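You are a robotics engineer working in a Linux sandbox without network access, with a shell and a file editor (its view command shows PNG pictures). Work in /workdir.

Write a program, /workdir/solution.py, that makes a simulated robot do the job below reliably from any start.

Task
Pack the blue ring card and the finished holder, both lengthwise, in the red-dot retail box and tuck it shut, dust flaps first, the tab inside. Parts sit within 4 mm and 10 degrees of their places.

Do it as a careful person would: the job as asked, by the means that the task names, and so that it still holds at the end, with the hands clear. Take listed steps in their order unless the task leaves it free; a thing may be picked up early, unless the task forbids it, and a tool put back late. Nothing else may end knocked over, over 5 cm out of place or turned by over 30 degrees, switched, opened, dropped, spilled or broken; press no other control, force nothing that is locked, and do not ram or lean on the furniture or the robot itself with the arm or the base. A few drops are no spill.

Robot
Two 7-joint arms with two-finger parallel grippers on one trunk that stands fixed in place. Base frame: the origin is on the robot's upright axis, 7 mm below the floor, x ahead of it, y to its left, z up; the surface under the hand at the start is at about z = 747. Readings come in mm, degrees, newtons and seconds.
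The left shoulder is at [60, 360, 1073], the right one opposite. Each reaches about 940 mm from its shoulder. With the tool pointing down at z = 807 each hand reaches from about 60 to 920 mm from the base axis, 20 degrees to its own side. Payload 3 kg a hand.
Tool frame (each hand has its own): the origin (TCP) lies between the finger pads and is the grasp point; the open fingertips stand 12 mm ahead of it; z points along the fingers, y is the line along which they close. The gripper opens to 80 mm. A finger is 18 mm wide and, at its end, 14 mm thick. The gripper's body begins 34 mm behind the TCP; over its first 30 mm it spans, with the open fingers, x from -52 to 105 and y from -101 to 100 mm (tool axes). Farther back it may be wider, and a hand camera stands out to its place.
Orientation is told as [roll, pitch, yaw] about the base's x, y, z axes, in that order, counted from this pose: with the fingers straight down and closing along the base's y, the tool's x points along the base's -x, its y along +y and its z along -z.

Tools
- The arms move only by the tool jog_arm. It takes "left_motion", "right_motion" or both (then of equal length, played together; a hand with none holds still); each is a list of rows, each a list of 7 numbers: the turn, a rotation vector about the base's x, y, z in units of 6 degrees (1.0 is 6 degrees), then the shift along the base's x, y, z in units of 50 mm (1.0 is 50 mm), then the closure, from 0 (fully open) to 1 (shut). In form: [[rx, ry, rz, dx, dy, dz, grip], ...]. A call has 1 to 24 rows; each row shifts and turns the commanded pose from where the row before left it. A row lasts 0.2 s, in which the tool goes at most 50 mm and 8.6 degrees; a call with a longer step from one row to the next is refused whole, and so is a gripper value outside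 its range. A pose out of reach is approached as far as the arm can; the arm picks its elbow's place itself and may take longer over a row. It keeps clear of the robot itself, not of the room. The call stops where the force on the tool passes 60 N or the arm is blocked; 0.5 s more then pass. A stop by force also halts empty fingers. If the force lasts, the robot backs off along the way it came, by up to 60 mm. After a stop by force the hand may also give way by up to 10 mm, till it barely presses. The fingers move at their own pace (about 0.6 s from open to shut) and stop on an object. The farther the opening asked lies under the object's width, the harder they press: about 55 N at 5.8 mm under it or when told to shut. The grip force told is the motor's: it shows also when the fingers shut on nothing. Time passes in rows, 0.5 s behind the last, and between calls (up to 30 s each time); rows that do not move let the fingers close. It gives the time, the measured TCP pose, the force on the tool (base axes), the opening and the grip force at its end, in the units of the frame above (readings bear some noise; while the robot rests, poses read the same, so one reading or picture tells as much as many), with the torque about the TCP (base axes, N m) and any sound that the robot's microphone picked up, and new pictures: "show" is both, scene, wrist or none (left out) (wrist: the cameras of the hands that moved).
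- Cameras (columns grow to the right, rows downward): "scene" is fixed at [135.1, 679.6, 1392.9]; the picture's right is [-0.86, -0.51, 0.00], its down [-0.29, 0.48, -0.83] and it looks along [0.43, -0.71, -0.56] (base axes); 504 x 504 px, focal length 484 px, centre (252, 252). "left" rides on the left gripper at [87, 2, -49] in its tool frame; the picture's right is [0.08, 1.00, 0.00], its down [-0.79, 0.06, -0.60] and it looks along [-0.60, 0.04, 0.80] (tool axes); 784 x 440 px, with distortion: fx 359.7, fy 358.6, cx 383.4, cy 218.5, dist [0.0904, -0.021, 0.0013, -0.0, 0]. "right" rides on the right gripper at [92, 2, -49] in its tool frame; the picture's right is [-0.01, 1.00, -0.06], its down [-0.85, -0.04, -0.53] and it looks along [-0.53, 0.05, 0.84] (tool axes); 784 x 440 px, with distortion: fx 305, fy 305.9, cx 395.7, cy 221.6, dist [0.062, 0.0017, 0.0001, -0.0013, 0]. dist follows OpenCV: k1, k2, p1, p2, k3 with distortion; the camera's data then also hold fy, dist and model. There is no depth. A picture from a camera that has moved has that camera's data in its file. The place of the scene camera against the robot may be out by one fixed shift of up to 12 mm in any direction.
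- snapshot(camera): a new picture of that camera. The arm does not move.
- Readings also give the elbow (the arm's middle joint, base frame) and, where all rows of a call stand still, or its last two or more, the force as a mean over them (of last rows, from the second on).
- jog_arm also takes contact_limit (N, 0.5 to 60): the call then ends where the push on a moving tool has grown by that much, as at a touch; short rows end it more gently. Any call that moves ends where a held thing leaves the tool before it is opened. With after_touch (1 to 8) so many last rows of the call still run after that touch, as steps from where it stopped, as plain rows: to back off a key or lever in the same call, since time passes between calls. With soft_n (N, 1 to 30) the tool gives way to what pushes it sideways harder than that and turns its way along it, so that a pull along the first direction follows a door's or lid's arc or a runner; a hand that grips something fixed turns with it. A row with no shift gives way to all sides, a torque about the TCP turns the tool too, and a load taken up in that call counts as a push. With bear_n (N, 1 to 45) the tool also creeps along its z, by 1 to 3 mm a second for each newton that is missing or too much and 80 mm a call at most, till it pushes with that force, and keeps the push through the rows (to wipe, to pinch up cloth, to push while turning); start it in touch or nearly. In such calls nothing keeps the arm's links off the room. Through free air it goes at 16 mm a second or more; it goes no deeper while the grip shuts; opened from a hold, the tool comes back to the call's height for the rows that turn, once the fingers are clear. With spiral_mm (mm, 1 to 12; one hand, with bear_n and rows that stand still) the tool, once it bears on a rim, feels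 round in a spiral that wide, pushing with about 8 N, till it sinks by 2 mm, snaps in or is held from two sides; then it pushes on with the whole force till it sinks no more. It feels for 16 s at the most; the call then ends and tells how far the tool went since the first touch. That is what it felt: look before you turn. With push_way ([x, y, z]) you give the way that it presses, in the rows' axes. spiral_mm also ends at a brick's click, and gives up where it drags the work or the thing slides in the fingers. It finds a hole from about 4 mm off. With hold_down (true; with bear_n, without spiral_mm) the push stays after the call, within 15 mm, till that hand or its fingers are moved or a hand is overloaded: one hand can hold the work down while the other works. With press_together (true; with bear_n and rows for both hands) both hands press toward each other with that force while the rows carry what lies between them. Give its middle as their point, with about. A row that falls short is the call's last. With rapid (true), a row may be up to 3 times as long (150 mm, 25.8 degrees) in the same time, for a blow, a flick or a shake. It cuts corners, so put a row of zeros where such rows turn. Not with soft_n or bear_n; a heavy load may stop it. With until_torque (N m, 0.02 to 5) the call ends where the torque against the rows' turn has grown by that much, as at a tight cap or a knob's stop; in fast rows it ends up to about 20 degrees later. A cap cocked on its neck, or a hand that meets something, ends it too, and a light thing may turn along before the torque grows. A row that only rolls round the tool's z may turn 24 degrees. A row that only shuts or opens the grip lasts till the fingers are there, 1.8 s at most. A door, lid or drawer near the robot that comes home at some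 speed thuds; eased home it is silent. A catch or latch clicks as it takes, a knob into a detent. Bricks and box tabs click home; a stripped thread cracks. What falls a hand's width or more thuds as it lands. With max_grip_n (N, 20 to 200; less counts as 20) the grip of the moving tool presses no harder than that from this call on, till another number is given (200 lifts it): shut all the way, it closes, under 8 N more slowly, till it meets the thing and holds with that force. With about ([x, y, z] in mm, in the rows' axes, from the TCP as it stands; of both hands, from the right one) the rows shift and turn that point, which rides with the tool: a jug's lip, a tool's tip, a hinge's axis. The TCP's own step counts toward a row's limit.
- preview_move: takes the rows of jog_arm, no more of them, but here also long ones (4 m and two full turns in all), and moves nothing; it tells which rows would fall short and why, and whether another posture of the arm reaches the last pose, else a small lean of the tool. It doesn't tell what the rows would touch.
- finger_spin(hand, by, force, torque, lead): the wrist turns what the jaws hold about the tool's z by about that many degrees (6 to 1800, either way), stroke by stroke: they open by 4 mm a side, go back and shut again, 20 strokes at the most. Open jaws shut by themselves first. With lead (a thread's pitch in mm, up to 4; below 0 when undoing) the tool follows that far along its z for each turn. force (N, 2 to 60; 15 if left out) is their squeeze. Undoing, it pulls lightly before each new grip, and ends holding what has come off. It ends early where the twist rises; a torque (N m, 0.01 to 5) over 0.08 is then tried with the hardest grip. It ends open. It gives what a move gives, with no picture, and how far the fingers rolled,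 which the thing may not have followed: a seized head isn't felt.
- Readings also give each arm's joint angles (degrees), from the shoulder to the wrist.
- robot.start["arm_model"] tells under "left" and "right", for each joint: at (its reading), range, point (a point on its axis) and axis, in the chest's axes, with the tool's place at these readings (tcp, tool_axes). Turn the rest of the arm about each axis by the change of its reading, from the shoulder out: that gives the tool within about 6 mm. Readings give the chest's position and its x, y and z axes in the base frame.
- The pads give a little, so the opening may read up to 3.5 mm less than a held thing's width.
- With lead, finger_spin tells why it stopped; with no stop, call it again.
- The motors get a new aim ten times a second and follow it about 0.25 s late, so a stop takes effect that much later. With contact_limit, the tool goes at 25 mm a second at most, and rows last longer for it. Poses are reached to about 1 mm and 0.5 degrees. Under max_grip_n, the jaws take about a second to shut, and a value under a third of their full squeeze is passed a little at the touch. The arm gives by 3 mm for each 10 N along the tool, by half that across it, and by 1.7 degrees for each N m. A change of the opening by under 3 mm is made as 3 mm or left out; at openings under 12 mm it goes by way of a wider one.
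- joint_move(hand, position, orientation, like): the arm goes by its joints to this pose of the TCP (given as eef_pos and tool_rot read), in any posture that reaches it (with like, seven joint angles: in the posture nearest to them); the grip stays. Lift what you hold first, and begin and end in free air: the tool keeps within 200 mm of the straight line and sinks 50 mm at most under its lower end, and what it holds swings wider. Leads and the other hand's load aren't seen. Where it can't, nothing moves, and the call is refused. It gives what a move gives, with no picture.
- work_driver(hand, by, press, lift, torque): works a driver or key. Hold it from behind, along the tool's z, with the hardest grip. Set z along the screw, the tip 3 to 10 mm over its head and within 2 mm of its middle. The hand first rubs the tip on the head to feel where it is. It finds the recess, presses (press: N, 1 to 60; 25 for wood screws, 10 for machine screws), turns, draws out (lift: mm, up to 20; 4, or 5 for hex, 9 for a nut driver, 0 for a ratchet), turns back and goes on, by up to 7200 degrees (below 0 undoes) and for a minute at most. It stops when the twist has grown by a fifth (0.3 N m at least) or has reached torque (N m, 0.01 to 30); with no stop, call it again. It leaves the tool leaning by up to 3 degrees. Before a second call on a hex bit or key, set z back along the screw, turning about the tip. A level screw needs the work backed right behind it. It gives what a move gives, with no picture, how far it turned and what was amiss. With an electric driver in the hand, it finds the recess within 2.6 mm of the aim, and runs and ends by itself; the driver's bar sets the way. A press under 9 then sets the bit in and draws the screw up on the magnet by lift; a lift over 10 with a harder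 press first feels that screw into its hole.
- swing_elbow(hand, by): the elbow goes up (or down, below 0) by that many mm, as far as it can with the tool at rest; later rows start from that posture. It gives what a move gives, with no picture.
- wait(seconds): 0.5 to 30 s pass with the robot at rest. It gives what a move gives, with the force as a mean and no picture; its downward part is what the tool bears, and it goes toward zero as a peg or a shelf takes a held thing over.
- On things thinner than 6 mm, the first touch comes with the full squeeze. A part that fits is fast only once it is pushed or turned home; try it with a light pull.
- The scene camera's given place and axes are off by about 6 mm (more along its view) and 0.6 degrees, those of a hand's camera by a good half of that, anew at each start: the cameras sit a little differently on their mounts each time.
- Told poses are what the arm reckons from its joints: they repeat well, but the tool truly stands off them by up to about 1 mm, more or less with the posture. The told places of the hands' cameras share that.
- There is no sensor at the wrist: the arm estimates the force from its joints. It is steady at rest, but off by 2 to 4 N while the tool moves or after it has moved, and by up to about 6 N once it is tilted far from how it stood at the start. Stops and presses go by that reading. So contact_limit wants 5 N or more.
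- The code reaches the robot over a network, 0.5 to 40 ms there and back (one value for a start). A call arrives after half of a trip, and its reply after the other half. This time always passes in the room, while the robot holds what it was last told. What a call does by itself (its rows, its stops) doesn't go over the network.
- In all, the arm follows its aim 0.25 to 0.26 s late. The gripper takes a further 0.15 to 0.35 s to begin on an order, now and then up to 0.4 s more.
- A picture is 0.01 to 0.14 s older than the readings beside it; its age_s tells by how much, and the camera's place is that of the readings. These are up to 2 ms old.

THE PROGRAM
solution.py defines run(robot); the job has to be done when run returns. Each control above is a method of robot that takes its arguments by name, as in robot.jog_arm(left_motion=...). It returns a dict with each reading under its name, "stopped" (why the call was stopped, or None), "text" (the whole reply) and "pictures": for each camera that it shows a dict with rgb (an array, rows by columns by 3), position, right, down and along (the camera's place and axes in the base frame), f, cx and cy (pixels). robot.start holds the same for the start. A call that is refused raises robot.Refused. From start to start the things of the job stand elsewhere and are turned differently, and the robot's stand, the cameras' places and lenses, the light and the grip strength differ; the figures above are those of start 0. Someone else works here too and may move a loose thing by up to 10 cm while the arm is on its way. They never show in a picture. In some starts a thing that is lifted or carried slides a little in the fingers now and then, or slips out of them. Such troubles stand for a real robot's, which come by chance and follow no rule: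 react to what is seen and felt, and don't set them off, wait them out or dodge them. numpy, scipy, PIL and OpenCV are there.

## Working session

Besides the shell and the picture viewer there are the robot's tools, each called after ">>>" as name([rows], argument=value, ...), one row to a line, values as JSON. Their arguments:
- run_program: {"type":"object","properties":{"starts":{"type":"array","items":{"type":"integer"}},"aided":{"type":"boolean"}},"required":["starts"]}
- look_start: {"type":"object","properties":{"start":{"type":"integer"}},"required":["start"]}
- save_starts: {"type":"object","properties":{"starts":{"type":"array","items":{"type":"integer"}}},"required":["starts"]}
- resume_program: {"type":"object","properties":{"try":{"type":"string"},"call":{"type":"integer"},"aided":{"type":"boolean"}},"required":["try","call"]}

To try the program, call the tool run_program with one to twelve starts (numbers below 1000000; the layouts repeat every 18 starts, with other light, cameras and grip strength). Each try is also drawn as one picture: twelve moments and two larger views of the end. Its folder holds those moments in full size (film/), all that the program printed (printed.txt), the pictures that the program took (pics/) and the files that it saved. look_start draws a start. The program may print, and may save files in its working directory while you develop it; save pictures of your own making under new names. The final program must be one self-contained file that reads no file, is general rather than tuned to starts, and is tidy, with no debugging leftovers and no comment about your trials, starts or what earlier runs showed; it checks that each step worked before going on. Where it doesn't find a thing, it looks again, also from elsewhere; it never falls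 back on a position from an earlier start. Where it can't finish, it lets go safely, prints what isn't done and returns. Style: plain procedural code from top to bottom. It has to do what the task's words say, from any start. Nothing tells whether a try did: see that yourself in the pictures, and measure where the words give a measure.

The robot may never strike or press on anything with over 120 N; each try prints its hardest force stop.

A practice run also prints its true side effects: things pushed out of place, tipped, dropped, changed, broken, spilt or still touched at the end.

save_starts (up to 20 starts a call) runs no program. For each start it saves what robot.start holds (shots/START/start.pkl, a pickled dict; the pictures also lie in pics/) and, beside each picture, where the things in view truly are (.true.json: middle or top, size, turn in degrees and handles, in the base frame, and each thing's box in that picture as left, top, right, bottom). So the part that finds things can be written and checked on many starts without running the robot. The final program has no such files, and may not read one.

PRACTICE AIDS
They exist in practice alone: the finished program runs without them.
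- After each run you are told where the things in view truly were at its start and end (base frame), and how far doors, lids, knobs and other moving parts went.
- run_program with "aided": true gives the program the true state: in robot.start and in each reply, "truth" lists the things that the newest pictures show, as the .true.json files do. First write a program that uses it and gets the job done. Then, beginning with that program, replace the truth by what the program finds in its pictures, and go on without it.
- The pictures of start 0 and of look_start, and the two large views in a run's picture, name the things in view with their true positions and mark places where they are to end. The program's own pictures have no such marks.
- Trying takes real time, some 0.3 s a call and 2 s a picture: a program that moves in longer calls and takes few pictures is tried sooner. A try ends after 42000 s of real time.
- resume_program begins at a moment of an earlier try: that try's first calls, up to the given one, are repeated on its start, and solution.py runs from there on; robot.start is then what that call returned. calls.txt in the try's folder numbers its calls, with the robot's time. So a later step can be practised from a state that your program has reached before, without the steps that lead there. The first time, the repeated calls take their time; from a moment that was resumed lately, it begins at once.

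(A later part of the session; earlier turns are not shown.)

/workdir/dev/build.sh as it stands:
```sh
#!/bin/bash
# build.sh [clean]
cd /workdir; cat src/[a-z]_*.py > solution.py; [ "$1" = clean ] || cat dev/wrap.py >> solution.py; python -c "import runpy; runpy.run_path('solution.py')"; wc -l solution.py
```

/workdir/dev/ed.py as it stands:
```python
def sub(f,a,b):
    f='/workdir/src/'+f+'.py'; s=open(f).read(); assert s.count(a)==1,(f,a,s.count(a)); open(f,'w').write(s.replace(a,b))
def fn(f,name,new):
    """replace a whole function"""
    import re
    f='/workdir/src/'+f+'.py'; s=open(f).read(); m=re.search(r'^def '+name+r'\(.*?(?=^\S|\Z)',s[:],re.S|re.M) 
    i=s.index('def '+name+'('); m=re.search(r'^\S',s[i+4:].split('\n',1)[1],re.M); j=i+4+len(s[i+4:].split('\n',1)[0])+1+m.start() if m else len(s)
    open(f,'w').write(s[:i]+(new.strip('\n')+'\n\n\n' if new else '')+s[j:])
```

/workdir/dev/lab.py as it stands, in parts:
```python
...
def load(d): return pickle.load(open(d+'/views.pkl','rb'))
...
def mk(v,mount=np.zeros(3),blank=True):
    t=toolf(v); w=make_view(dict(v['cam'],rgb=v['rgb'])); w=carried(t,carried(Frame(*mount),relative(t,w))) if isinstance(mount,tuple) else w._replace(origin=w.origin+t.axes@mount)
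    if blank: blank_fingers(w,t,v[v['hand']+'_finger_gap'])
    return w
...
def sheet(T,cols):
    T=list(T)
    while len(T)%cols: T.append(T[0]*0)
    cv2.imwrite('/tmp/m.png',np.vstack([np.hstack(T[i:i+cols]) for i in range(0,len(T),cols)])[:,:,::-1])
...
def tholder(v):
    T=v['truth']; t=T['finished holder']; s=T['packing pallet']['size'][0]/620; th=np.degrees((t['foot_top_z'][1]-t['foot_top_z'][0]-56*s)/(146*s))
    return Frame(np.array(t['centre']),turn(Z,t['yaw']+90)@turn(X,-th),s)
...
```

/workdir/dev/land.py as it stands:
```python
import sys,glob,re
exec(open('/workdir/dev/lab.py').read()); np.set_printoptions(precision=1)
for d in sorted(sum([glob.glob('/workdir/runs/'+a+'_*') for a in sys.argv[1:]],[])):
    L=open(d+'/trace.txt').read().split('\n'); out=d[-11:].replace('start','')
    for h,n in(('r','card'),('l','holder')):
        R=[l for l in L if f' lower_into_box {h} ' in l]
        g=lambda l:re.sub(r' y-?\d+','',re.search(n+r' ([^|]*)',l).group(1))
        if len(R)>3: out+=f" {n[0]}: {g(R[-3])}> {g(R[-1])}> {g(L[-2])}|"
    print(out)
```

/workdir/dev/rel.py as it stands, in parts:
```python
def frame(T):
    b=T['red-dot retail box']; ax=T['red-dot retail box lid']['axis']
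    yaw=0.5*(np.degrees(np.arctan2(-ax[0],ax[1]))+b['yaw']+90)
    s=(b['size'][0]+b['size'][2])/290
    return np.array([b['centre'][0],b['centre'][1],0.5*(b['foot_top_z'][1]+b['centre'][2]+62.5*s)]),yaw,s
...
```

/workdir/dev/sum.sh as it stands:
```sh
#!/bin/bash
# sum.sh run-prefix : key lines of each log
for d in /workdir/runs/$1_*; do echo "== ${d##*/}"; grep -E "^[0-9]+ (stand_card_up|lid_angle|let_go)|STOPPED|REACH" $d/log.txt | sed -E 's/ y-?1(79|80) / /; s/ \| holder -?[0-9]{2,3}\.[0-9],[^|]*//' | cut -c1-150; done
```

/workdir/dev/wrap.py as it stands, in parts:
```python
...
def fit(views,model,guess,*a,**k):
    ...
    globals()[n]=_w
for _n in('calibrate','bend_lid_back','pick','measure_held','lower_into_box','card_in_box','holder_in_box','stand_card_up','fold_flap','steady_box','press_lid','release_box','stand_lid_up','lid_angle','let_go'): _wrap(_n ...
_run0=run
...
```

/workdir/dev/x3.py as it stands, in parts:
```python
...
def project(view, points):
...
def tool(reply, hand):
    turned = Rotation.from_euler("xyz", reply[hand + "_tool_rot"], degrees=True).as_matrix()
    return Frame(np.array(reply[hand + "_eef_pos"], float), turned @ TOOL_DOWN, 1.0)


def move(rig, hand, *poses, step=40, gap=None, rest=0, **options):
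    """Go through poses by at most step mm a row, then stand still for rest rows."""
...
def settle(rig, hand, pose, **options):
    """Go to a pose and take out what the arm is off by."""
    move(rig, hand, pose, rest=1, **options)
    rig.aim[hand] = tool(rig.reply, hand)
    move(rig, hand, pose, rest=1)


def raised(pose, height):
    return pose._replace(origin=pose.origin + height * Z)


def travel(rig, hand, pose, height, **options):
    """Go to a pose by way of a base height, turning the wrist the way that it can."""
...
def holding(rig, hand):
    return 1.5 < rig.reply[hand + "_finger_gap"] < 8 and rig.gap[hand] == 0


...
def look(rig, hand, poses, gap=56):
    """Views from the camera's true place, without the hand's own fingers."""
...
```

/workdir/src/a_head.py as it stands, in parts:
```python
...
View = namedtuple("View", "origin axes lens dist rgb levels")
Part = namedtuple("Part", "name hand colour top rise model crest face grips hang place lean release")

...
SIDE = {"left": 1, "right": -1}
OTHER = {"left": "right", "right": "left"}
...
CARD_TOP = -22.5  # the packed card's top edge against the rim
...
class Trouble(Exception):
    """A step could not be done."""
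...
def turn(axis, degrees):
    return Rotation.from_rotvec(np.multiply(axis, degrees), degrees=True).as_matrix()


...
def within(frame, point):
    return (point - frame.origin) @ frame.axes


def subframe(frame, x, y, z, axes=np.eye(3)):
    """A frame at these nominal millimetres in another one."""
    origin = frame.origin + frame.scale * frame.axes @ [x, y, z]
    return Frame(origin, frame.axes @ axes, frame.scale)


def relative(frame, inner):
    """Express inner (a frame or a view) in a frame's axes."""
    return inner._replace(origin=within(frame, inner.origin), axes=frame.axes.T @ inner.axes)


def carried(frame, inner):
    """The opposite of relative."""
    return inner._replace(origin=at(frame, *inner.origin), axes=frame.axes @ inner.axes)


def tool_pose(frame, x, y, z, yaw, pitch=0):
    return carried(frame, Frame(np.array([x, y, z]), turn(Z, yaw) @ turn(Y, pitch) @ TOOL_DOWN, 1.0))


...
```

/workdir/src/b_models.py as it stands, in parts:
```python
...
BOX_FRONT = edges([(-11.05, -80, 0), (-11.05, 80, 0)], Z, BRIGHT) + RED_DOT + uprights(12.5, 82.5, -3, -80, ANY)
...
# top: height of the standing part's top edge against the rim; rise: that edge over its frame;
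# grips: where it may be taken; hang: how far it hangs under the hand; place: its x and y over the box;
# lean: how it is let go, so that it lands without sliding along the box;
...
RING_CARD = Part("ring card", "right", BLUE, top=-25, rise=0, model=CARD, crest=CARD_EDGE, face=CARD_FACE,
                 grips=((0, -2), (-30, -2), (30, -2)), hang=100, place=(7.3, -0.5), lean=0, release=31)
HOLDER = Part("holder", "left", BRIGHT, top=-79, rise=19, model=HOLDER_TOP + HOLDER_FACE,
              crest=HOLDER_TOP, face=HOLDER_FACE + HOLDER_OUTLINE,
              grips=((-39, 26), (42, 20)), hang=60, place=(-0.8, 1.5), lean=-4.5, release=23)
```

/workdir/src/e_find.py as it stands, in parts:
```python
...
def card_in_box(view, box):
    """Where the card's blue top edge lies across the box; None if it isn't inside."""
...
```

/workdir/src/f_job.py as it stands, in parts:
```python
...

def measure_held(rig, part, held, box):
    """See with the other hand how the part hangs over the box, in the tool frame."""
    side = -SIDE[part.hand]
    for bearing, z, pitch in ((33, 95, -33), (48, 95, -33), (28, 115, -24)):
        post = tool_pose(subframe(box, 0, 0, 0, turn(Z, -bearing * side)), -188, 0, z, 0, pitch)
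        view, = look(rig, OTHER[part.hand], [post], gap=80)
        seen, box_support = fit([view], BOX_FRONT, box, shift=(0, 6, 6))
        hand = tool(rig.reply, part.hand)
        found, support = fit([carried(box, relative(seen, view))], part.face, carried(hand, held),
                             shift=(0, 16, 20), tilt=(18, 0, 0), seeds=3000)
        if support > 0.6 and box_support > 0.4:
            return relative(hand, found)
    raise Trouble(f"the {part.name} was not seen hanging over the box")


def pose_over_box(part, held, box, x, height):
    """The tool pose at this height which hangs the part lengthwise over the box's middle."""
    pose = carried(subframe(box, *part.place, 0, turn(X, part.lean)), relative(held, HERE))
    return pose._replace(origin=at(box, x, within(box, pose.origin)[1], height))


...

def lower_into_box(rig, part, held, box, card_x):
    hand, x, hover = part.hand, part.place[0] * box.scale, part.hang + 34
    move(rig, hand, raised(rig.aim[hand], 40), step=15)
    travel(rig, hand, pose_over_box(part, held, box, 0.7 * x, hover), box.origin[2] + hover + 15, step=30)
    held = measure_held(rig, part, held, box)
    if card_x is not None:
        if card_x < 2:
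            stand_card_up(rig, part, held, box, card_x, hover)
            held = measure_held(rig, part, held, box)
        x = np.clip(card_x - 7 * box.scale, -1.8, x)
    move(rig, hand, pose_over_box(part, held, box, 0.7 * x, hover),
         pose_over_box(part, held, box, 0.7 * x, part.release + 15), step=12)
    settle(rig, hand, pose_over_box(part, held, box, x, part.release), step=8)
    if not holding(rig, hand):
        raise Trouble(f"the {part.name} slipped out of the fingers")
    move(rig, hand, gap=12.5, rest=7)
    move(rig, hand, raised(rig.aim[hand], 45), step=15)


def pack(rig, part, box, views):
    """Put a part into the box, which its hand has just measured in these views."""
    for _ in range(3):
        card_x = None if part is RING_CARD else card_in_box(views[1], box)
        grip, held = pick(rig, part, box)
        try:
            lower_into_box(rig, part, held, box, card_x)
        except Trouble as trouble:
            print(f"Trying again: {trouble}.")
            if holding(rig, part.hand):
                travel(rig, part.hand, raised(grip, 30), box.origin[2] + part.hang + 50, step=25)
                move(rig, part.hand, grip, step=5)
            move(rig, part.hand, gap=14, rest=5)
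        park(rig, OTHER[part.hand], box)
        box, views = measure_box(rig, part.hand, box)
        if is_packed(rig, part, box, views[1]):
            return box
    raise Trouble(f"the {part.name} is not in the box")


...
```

```bash
cd /workdir && python dev/land.py 032; grep -E "measure_held" runs/032_start14/log.txt | head -12 | cut -c1-130; grep -E "lower_into_box|stand_card" runs/032_start18/trace.txt | tail -14| sed -E 's/lower_into_box //' | cut -c1-200; grep -h "measure_held<" runs/032_*/log.txt | awk '{print $3=="BOX_FRONT"? "b"$4 : ($3=="CARD_FACE"? "c"$4:"h"$3)}' | sort | tr '\n' ' '
```

```text
032_13 c: 5.9,-1.3,45 t0 h-0 > 4.9,-1.3,-9 t0 h1 > 6.0,-0.3,-9 t0 h1 | h: -2.0,0.1,54 t90 h14 > -2.0,-0.9,-33 t91 h8 > -1.0,0.1,-33 t91 h8 |
032_14 c: 6.1,0.5,46 t0 h0 > 5.8,-2.5,-9 t0 h0 > 5.8,-2.5,-9 t0 h0 | h: -0.8,2.1,126 t90 h11 > -0.6,4.1,126 t90 h11 > -88.6,189.6,-37 t91 h8 |
032_15 c: 7.0,0.1,45 t0 h-0 > 7.0,0.1,-9 t0 h-0 > 8.0,0.1,-9 t0 h-0 | h: -2.0,1.0,55 t89 h11 > -3.0,-0.1,-31 t91 h7 > -2.0,1.0,-32 t90 h7 |
032_16 c: 7.0,-0.3,46 t0 h0 > 8.0,-0.3,-9 t1 h0 > 6.0,-0.3,-9 t0 h0 | h: 0.1,2.0,55 t90 h12 > 0.0,1.0,-32 t90 h8 > 0.1,2.0,-32 t90 h8 |
032_18 c: 8.0,0.0,46 t0 h2 > -3.0,2.0,-9 t5 h1 > -1.0,2.0,-9 t6 h1 | h: 0.0,0.0,64 t90 h8 > -6.0,-3.0,-33 t91 h8 > -6.0,-3.0,-33 t91 h8 |
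032_23 c: 6.0,-0.0,45 t0 h-0 > 5.0,-0.0,-9 t1 h-0 > 7.0,-0.1,-9 t0 h-0 | h: -1.0,1.0,66 t90 h10 > -2.0,0.0,-32 t91 h7 > -1.0,1.0,-32 t91 h7 |
032_24 c: 7.9,-1.6,46 t0 h0 > 8.0,-0.6,-9 t0 h0 > 7.9,-1.5,-9 t0 h0 | h: -0.9,2.1,54 t90 h10 > -0.9,1.1,-33 t91 h8 > -0.9,2.1,-33 t90 h8 |
032_25 c: 6.0,-0.9,45 t0 h0 > 5.0,-0.9,-9 t1 h-1 > 7.0,-0.9,-9 t0 h-1 | h: -2.0,1.0,54 t90 h12 > -3.0,0.9,-32 t91 h7 > -3.0,0.9,-32 t91 h7 |
032_26 c: 7.2,-1.3,42 t0 h0 > 6.1,-0.4,-9 t0 h0 > 8.0,0.8,-9 t0 h0 | h: -0.1,1.0,56 t90 h11 > 0.0,0.0,-33 t90 h7 > -0.1,1.0,-33 t90 h7 |
032_27 c: 7.0,-1.0,45 t0 h-0 > 7.0,0.0,-9 t1 h-0 > 7.0,-0.0,-9 t0 h-0 | h: -1.0,1.0,53 t90 h14 > -1.0,0.0,-32 t91 h7 > -2.0,0.0,-32 t91 h7 |
032_28 c: 7.0,-0.4,47 t0 h2 > -1.0,0.1,-10 t9 h-0 > 7.0,0.6,-10 t0 h-0 | h: -3.0,0.2,55 t90 h11 > -3.0,0.2,-33 t91 h8 > -3.0,0.2,-33 t91 h8 |
032_29 c: 7.0,-1.1,45 t0 h1 > 6.0,-0.1,-9 t0 h-0 > 7.0,-1.1,-9 t0 h-0 | h: -2.0,0.0,54 t90 h11 > -1.0,1.0,-32 t91 h7 > -2.0,1.0,-32 t91 h7 |
REACH 138 ['measure_held', 'lower_into_box'] ['row 10 (row 10: joint 4 at its end (1 is at the shoulder); short by 20.0 mm and 5.0
  140 measure_held<lower_into_box BOX_FRONT 0.90 [-0.4  0.3 -0. ] [ 0.  0. -0.] s-0.1 0.1s
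  140 measure_held<lower_into_box CARD_FACE 1.00 [  4.9  -0.5 135.9] [ 0.   0.1 -0.1] s-0.1 0.0s
140 measure_held  box t0 | card 4.0,-0.4,148 t0 y-180 h0 | holder -92.0,184.9,-37 t91 y-121 h8 | L92 R92 lid 140 tab 11
REACH 193 ['measure_held', 'lower_into_box'] ['row 6 (row 6: the arm would meet the other arm; short by 4.0 mm and 1.0 degrees)']
  195 measure_held<lower_into_box BOX_FRONT 0.71 [-0.2  0.2  0.7] [ 0.   0.  -0.1] s-0.1 0.1s
  195 measure_held<lower_into_box 0.01 [-0.2  0.6 62.1] [13.5  0.  -0.3] s-0.1 0.1s
REACH 196 ['measure_held', 'lower_into_box'] ['row 2 (row 2: the arm would meet the other arm; short by 35.0 mm and 4.0 degrees)']
  198 measure_held<lower_into_box BOX_FRONT 0.70 [-0.2  0.3  0.6] [ 0.   0.  -0.1] s-0.1 0.1s
  198 measure_held<lower_into_box 0.11 [ -0.3 -13.8  61.9] [13.5  0.  -0.3] s-0.1 0.1s
REACH 199 ['measure_held', 'lower_into_box'] ['row 2 (row 2: the arm would meet the other arm; short by 31.0 mm and 3.0 degrees)']
  201 measure_held<lower_into_box BOX_FRONT 0.71 [-0.2  0.3  0.7] [ 0.   0.  -0.1] s-0.1 0.1s
144 172.3 r [559.9  46.4 912. ] [-0.2  0.7 90. ] 12.0 [-0.4  0.   0.4] box t0 | card -3.0,2.0,-9 t5 y-180 h1 | holder -109.0,192.5,-36 t91 y-52 h8 | L91 R92 lid 138 tab 11  
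145 173.6 r [559.1  45.8 957.3] [-0.2  0.7 90. ] 12.0 [-1.  -0.6 -1.3] box t0 | card -3.0,2.0,-9 t5 y-180 h1 | holder -109.0,192.5,-36 t91 y-52 h8 | L91 R92 lid 138 tab 11  
191 230.0 l [413.4 214.9 850.6] [   0.2   -0.1 -141.5] 5.0 [ 0.8 -0.5 -1.3] box t0 | card -3.0,2.0,-9 t5 y-180 h1 | holder -109.0,193.5,4 t91 y-51 h8 | L91 R92 lid 138 tab 12  
192 233.7 l [552.1  10.3 974.7] [  0.   -1.6 -89.9] 5.0 [ 0.9  0.  -0.5] box t0 | card -3.0,2.0,-9 t5 y-180 h1 | holder 0.0,1.0,127 t90 y0 h11 | L91 R92 lid 138 tab 12  
196 240.9 stand_card_up l [552.7  10.6 917.4] [ -0.1  -1.6 -90. ] 5.0 [ 1.5  0.3 -0.3] box t0 | card -3.0,2.0,-9 t5 y-180 h1 | holder 1.0,1.0,70 t90 y0 h12 | L91 R92 lid 138 tab 12  
197 246.2 stand_card_up l [556.9  10.6 916.1] [ -0.1  -1.6 -90. ] 5.0 [ 1.1  0.8 -2. ] box t0 | card 2.0,2.0,-9 t0 y-180 h1 | holder 5.0,2.0,69 t90 y0 h9 | L91 R91 lid 138 tab 12  
198 247.3 stand_card_up l [552.4  10.  917.4] [  0.   -1.6 -90. ] 5.0 [ 0.9  1.1 -0.1] box t0 | card 2.0,2.0,-9 t0 y-180 h1 | holder 0.0,1.0,71 t90 y0 h8 | L91 R91 lid 138 tab 12  
199 248.8 stand_card_up l [562.2  10.6 975.3] [ -0.1  -1.6 -90. ] 5.0 [ 0.9  0.3 -1.4] box t0 | card 2.0,2.0,-9 t0 y-180 h1 | holder 10.0,1.9,128 t90 y0 h9 | L91 R91 lid 138 tab 12  
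200 249.5 stand_card_up l [562.3  10.6 975.1] [ -0.1  -1.6 -90. ] 5.0 [ 1.   0.  -1.4] box t0 | card 2.0,2.0,-9 t0 y-180 h1 | holder 10.0,1.9,128 t90 y0 h9 | L91 R91 lid 138 tab 12  
205 253.4 l [550.8  10.7 918.9] [  0.1  -2.6 -90. ] 5.0 [ 1.   0.  -0.5] box t0 | card 2.0,2.0,-9 t0 y-180 h1 | holder -1.0,1.0,71 t90 y0 h11 | L91 R91 lid 138 tab 12  
206 254.6 l [552.1   9.7 911.1] [  0.4  -2.5 -90. ] 5.0 [ 0.3  0.4 13.2] box t0 | card 3.0,2.0,-10 t1 y-180 h1 | holder 0.0,1.0,65 t90 y0 h8 | L91 R91 lid 138 tab 12  
207 255.5 l [551.9   9.2 910.7] [  0.1  -3.2 -89.8] 5.0 [ 0.9  1.6 24.6] box t0 | card 3.0,2.0,-10 t1 y-180 h1 | holder 0.0,0.0,64 t90 y0 h8 | L91 R91 lid 138 tab 12  
208 258.7 l [552.1   9.6 911.2] [  0.1  -3.3 -89.8] 13.0 [ 1.1 -0.4 -1. ] box t0 | card 2.0,2.0,-9 t0 y-180 h1 | holder -2.0,1.0,65 t94 y0 h8 | L91 R91 lid 138 tab 12  
209 260.1 l [549.   10.1 941. ] [ -0.5  -2.7 -89.7] 13.0 [ 1.3 -0.4 -0.4] box t0 | card -1.0,2.0,-9 t6 y-179 h1 | holder -6.0,-3.0,-33 t91 y1 h8 | L91 R91 lid 136 tab 12  
b0.64 b0.64 b0.64 b0.66 b0.67 b0.67 b0.67 b0.68 b0.68 b0.69 b0.69 b0.69 b0.70 b0.70 b0.71 b0.71 b0.72 b0.72 b0.73 b0.73 b0.76 b0.79 b0.85 b0.87 b0.88 b0.88 b0.89 b0.89 b0.90 b0.90 b0.91 b0.92 b0.92 b0.93 c1.00 c1.00 c1.00 c1.00 c1.00 c1.00 c1.00 c1.00 c1.00 c1.00 c1.00 c1.00 h-0.01 h-0.01 h0.00 h0.00 h0.01 h0.01 h0.04 h0.05 h0.11 h0.79 h0.83 h0.85 h0.87 h0.89 h0.89 h0.89 h0.89 h0.90 h0.91 h0.91 h0.94 h0.94 
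```

```bash
cd /workdir && cat > /tmp/a.py <<'E'
exec(open('/workdir/dev/lab.py').read())
T=[]
for d,ks in(('runs/032_start14',(0,2)),('runs/032_start23',(0,)),('runs/032_start16',(0,))):
    L=load(d); V=[v for v in L if v['tag']=='measure_held' and v['hand']=='right']
    for k in ks:
        v=V[k]; w=mk(v,v['mount']); im=v['rgb'].copy(); im[np.isnan(w.levels[1][...,0]),0]=200
        h=tholder(v)
        for p in project(w,h.origin+np.array(HOLDER.face)[:,0]@h.axes.T*h.scale): cv2.circle(im,tuple(p.astype(int).tolist()),1,(255,255,0),-1)
        T.append(cv2.resize(im[::-1,::-1],None,fx=.8,fy=.8))
sheet(T,2)
E
python /tmp/a.py; grep -h REACH runs/032_*/log.txt | grep measure_held | cut -c1-160 | awk '{$1="";$3="";$4="";print}' | head -30; sed -n '/^18[89] /,/^196 /p' runs/032_start14/trace.txt | cut -c1-200
```

```text
 138   ['row 10 (row 10: joint 4 at its end (1 is at the shoulder); short by 20.0 mm and 5.0 degrees)']
 193   ['row 6 (row 6: the arm would meet the other arm; short by 4.0 mm and 1.0 degrees)']
 196   ['row 2 (row 2: the arm would meet the other arm; short by 35.0 mm and 4.0 degrees)']
 199   ['row 2 (row 2: the arm would meet the other arm; short by 31.0 mm and 3.0 degrees)']
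 248   ['row 6 (row 6: the arm would meet the other arm; short by 14.0 mm and 4.0 degrees)']
 251   ['row 2 (row 2: the arm would meet the other arm; short by 39.0 mm and 4.0 degrees)']
 254   ['row 2 (row 2: the arm would meet the other arm; short by 33.0 mm and 3.0 degrees)']
 303   ['row 6 (row 6: the arm would meet the other arm; short by 7.0 mm and 2.0 degrees)']
 306   ['row 2 (row 2: the arm would meet the other arm; short by 36.0 mm and 4.0 degrees)']
 309   ['row 2 (row 2: the arm would meet the other arm; short by 31.0 mm and 3.0 degrees)']
 138   ['row 9 (row 9: joint 2, 4 at its end (1 is at the shoulder); short by 16.0 mm and 4.0 degrees)']
 193   ['row 9 (row 9: joint 4 at its end (1 is at the shoulder); short by 6.0 mm and 1.0 degrees)']
188 226.7 pick l [382.8 299.5 797.8] [  0.   -0.1 -25.7] 30.0 [-0.7  0.1  1.5] box t0 | card 5.8,-2.5,-9 t0 y-180 h0 | holder -92.0,184.9,-37 t91 y-121 h8 | L92 R92 lid 140 tab 11  
189 227.6 pick l [383.8 299.2 797.7] [  0.   -0.1 -25.7] 30.0 [ 0.2 -0.2  1.7] box t0 | card 5.8,-2.5,-9 t0 y-180 h0 | holder -92.0,184.9,-37 t91 y-121 h8 | L92 R92 lid 140 tab 11  
190 230.0 pick l [383.6 299.2 798.4] [ -0.1  -0.1 -25.7] 5.3 [1.6 0.  1.8] box t0 | card 5.8,-2.5,-9 t0 y-180 h0 | holder -91.9,185.9,-37 t91 y-121 h8 | L92 R92 lid 140 tab 11  
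191 231.1 lower_into_box l [383.7 299.6 838. ] [  0.    0.  -25.7] 5.3 [ 0.3 -0.3 -1. ] box t0 | card 5.8,-2.5,-9 t0 y-180 h0 | holder -91.9,185.9,3 t90 y-121 h9 | L92 R92 lid 139 tab 11  
192 236.0 lower_into_box l [528.5  72.8 962.1] [ 0.   1.3 94.8] 5.3 [ 0.8 -0.6  0.8] box t0 | card 5.8,-2.5,-9 t0 y-180 h0 | holder 0.4,4.0,126 t90 y0 h11 | L92 R92 lid 139 tab 11  
193 238.5 measure_held r [ 422.3 -104.6  995.1] [-0.4 -5.8 45.2] 55.7 [ 0.6 -1.3 -0.3] box t0 | card 5.8,-2.5,-9 t0 y-180 h0 | holder -0.6,4.1,126 t90 y0 h11 | L92 R92 lid 139 tab 11  
194 240.6 measure_held r [ 422.4 -104.8  995.1] [-0.3 -5.8 45.2] 79.6 [ 0.7 -0.4 -0.9] box t0 | card 5.8,-2.5,-9 t0 y-180 h0 | holder -0.7,3.1,126 t90 y0 h11 | L92 R92 lid 139 tab 11  
196 241.7 measure_held r [ 422.4 -104.8  995.1] [-0.3 -5.8 45.2] 79.6 [ 0.7 -0.4 -0.9] box t0 | card 5.8,-2.5,-9 t0 y-180 h0 | holder -0.7,3.1,126 t90 y0 h11 | L92 R92 lid 139 tab 11  
```

View /tmp/m.png

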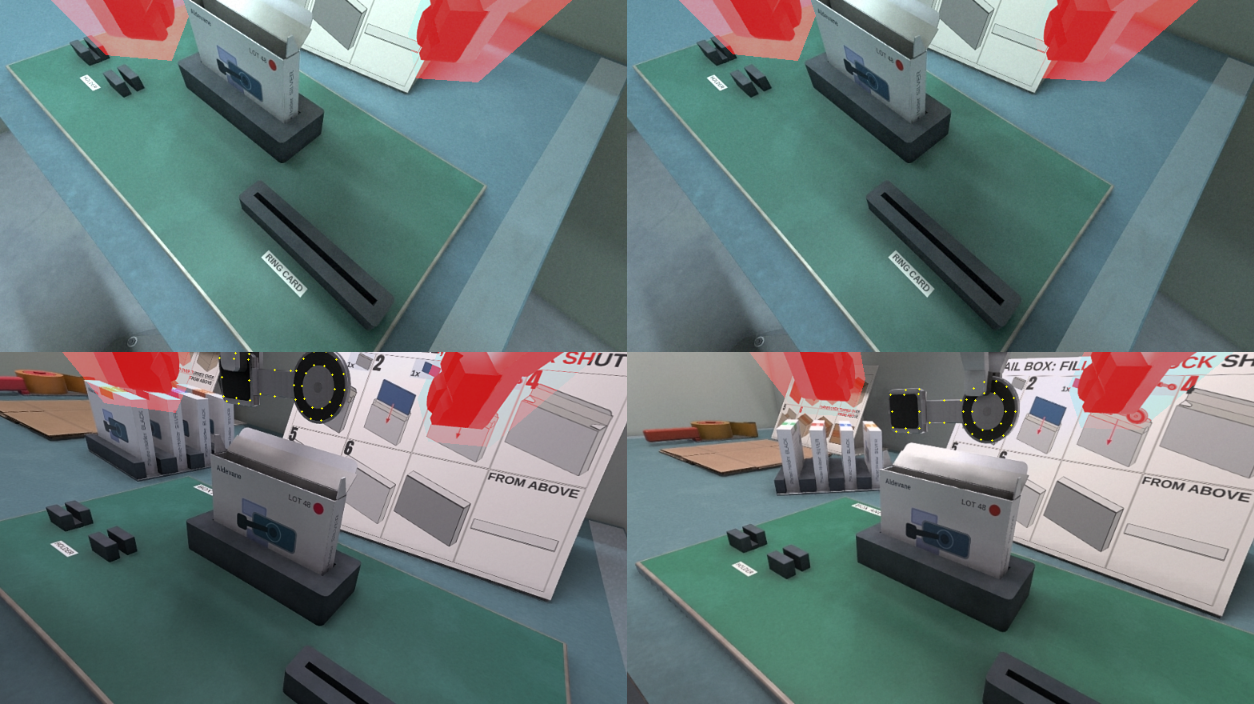

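```bash
cd /workdir && cat > /tmp/e.py <<'E'
exec(open('/workdir/dev/ed.py').read())
sub('b_models','place=(7.3, -0.5)','place=(7, -0.3)')
fn('f_job','measure_held','''
def measure_held(rig, part, held, box):
    """See with the other hand how the part hangs over the box, in the tool frame."""
    watcher = OTHER[part.hand]
    way_in, *posts = [tool_pose(subframe(box, 0, 0, 0, turn(Z, -bearing * SIDE[watcher])), x, 0, z, 0, pitch)
                      for bearing, x, z, pitch in ((60, -260, 110, -33), (33, -188, 95, -33),
                                                   (48, -205, 95, -33), (28, -205, 115, -24))]
    with suppress(OutOfReach):
        move(rig, watcher, way_in, gap=80)
    for post in posts:
        view, = look(rig, watcher, [post], gap=80)
        seen, box_support = fit([view], BOX_FRONT, box, shift=(0, 6, 6))
        hand = tool(rig.reply, part.hand)
        found, support = fit([carried(box, relative(seen, view))], part.face, carried(hand, held),
                             shift=(0, 16, 20), tilt=(18, 0, 0), seeds=3000)
        if support > 0.6 and box_support > 0.4:
            return relative(hand, found)
    raise Trouble(f"the {part.name} was not seen hanging over the box")
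''')
fn('f_job','stand_card_up','''
def bring_over_box(rig, part, held, box):
    """Hang the part just over the box.  Gives its place in the tool frame, measured anew."""
    pose = pose_over_box(part, held, box, 0.7 * part.place[0], part.hover)
    travel(rig, part.hand, pose, pose.origin[2] + 15, step=30)
    return measure_held(rig, part, held, box)


def drag_card_back(rig, part, held, box, card_x, depth):
    """Draw the top of a card that leans forwards back with the hanging holder's disc.  Gives its new x."""
    disc = subframe(carried(pose_over_box(part, held, box, 0, 0), held), 0, -45, 0)
    touch = (28 + CARD_TOP) * box.scale - within(box, disc.origin)[2]
    start, end = max(card_x - 1, -6.5 * box.scale), 7 * box.scale
    path = [pose_over_box(part, held, box, x, touch + z) for x, z in
            ((0, 30), (0, 6), (start, 4), (start, -depth), (end, -depth), (end, 4), (0, 6))]
    move(rig, part.hand, *path[:2], step=5, contact_limit=8)
    move(rig, part.hand, *path[2:], step=1.5)
    move(rig, part.hand, raised(path[-1], 45), step=15)
    side = np.sign(path[0].axes[:, 0] @ box.axes[:, 1])
    view, = look(rig, part.hand, [tool_pose(box, 38, 15 * side, part.hover + 10, -65 * side)], gap=0)
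    return card_in_box(view, box)
''')
fn('f_job','lower_into_box','''
def lower_into_box(rig, part, held, box, card_x):
    """Lower the held part as far as the fingers can follow, in front of a card at card_x, and let it go."""
    hand, x = part.hand, part.place[0] * box.scale
    move(rig, hand, raised(rig.aim[hand], 40), step=15)
    for depth in (1.5, 2, 3):
        if card_x is not None and card_x < 3.5:
            held = bring_over_box(rig, part, held, box)
            card_x = drag_card_back(rig, part, held, box, card_x, depth)
    if card_x is not None:
        x = np.clip(card_x - 7 * box.scale, -3, x)
    for _ in range(3):
        held = bring_over_box(rig, part, held, box)
        move(rig, hand, pose_over_box(part, held, box, 0.7 * x, part.hover - 8), step=8)
        try:
            move(rig, hand, pose_over_box(part, held, box, min(x, 0.7 * x), part.release + 15),
                 step=5, contact_limit=8)
            settle(rig, hand, pose_over_box(part, held, box, x, part.release), step=5, contact_limit=8)
        except Trouble:
            if not holding(rig, hand):
                raise
            x -= 1.2
            continue
        move(rig, hand, gap=12.5, rest=7)
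        move(rig, hand, raised(rig.aim[hand], 45), step=15)
        return
    raise Trouble(f"the {part.name} does not go into the box")
''')
sub('f_job','box.origin[2] + part.hang + 50','box.origin[2] + part.hover + 15')
sub('a_head','grips hang place','grips hover place')
sub('b_models','hang=100','hover=134'); sub('b_models','hang=60','hover=94')
sub('b_models','hang: how far it hangs under the hand;',"hover: the hand's height while it hangs over the box;\n#")
E
python /tmp/e.py && sed -i "s/'stand_card_up'/'drag_card_back'/" dev/wrap.py && sed -i 's/stand_card_up/drag_card_back/' dev/sum.sh && dev/build.sh && tail -12 src/b_models.py
```

```text
965 solution.py
# top: height of the standing part's top edge against the rim; rise: that edge over its frame;
# grips: where it may be taken; hover: the hand's height while it hangs over the box;
# place: its x and y over the box;
# lean: how it is let go, so that it lands without sliding along the box;
# release: the lowest height at which the fingers stay off the lid.
RING_CARD = Part("ring card", "right", BLUE, top=-25, rise=0, model=CARD, crest=CARD_EDGE, face=CARD_FACE,
                 grips=((0, -2), (-30, -2), (30, -2)), hover=134, place=(7, -0.3), lean=0, release=31)
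HOLDER = Part("holder", "left", BRIGHT, top=-79, rise=19, model=HOLDER_TOP + HOLDER_FACE,
              crest=HOLDER_TOP, face=HOLDER_FACE + HOLDER_OUTLINE,
              grips=((-39, 26), (42, 20)), hover=94, place=(-0.8, 1.5), lean=-4.5, release=23)
```

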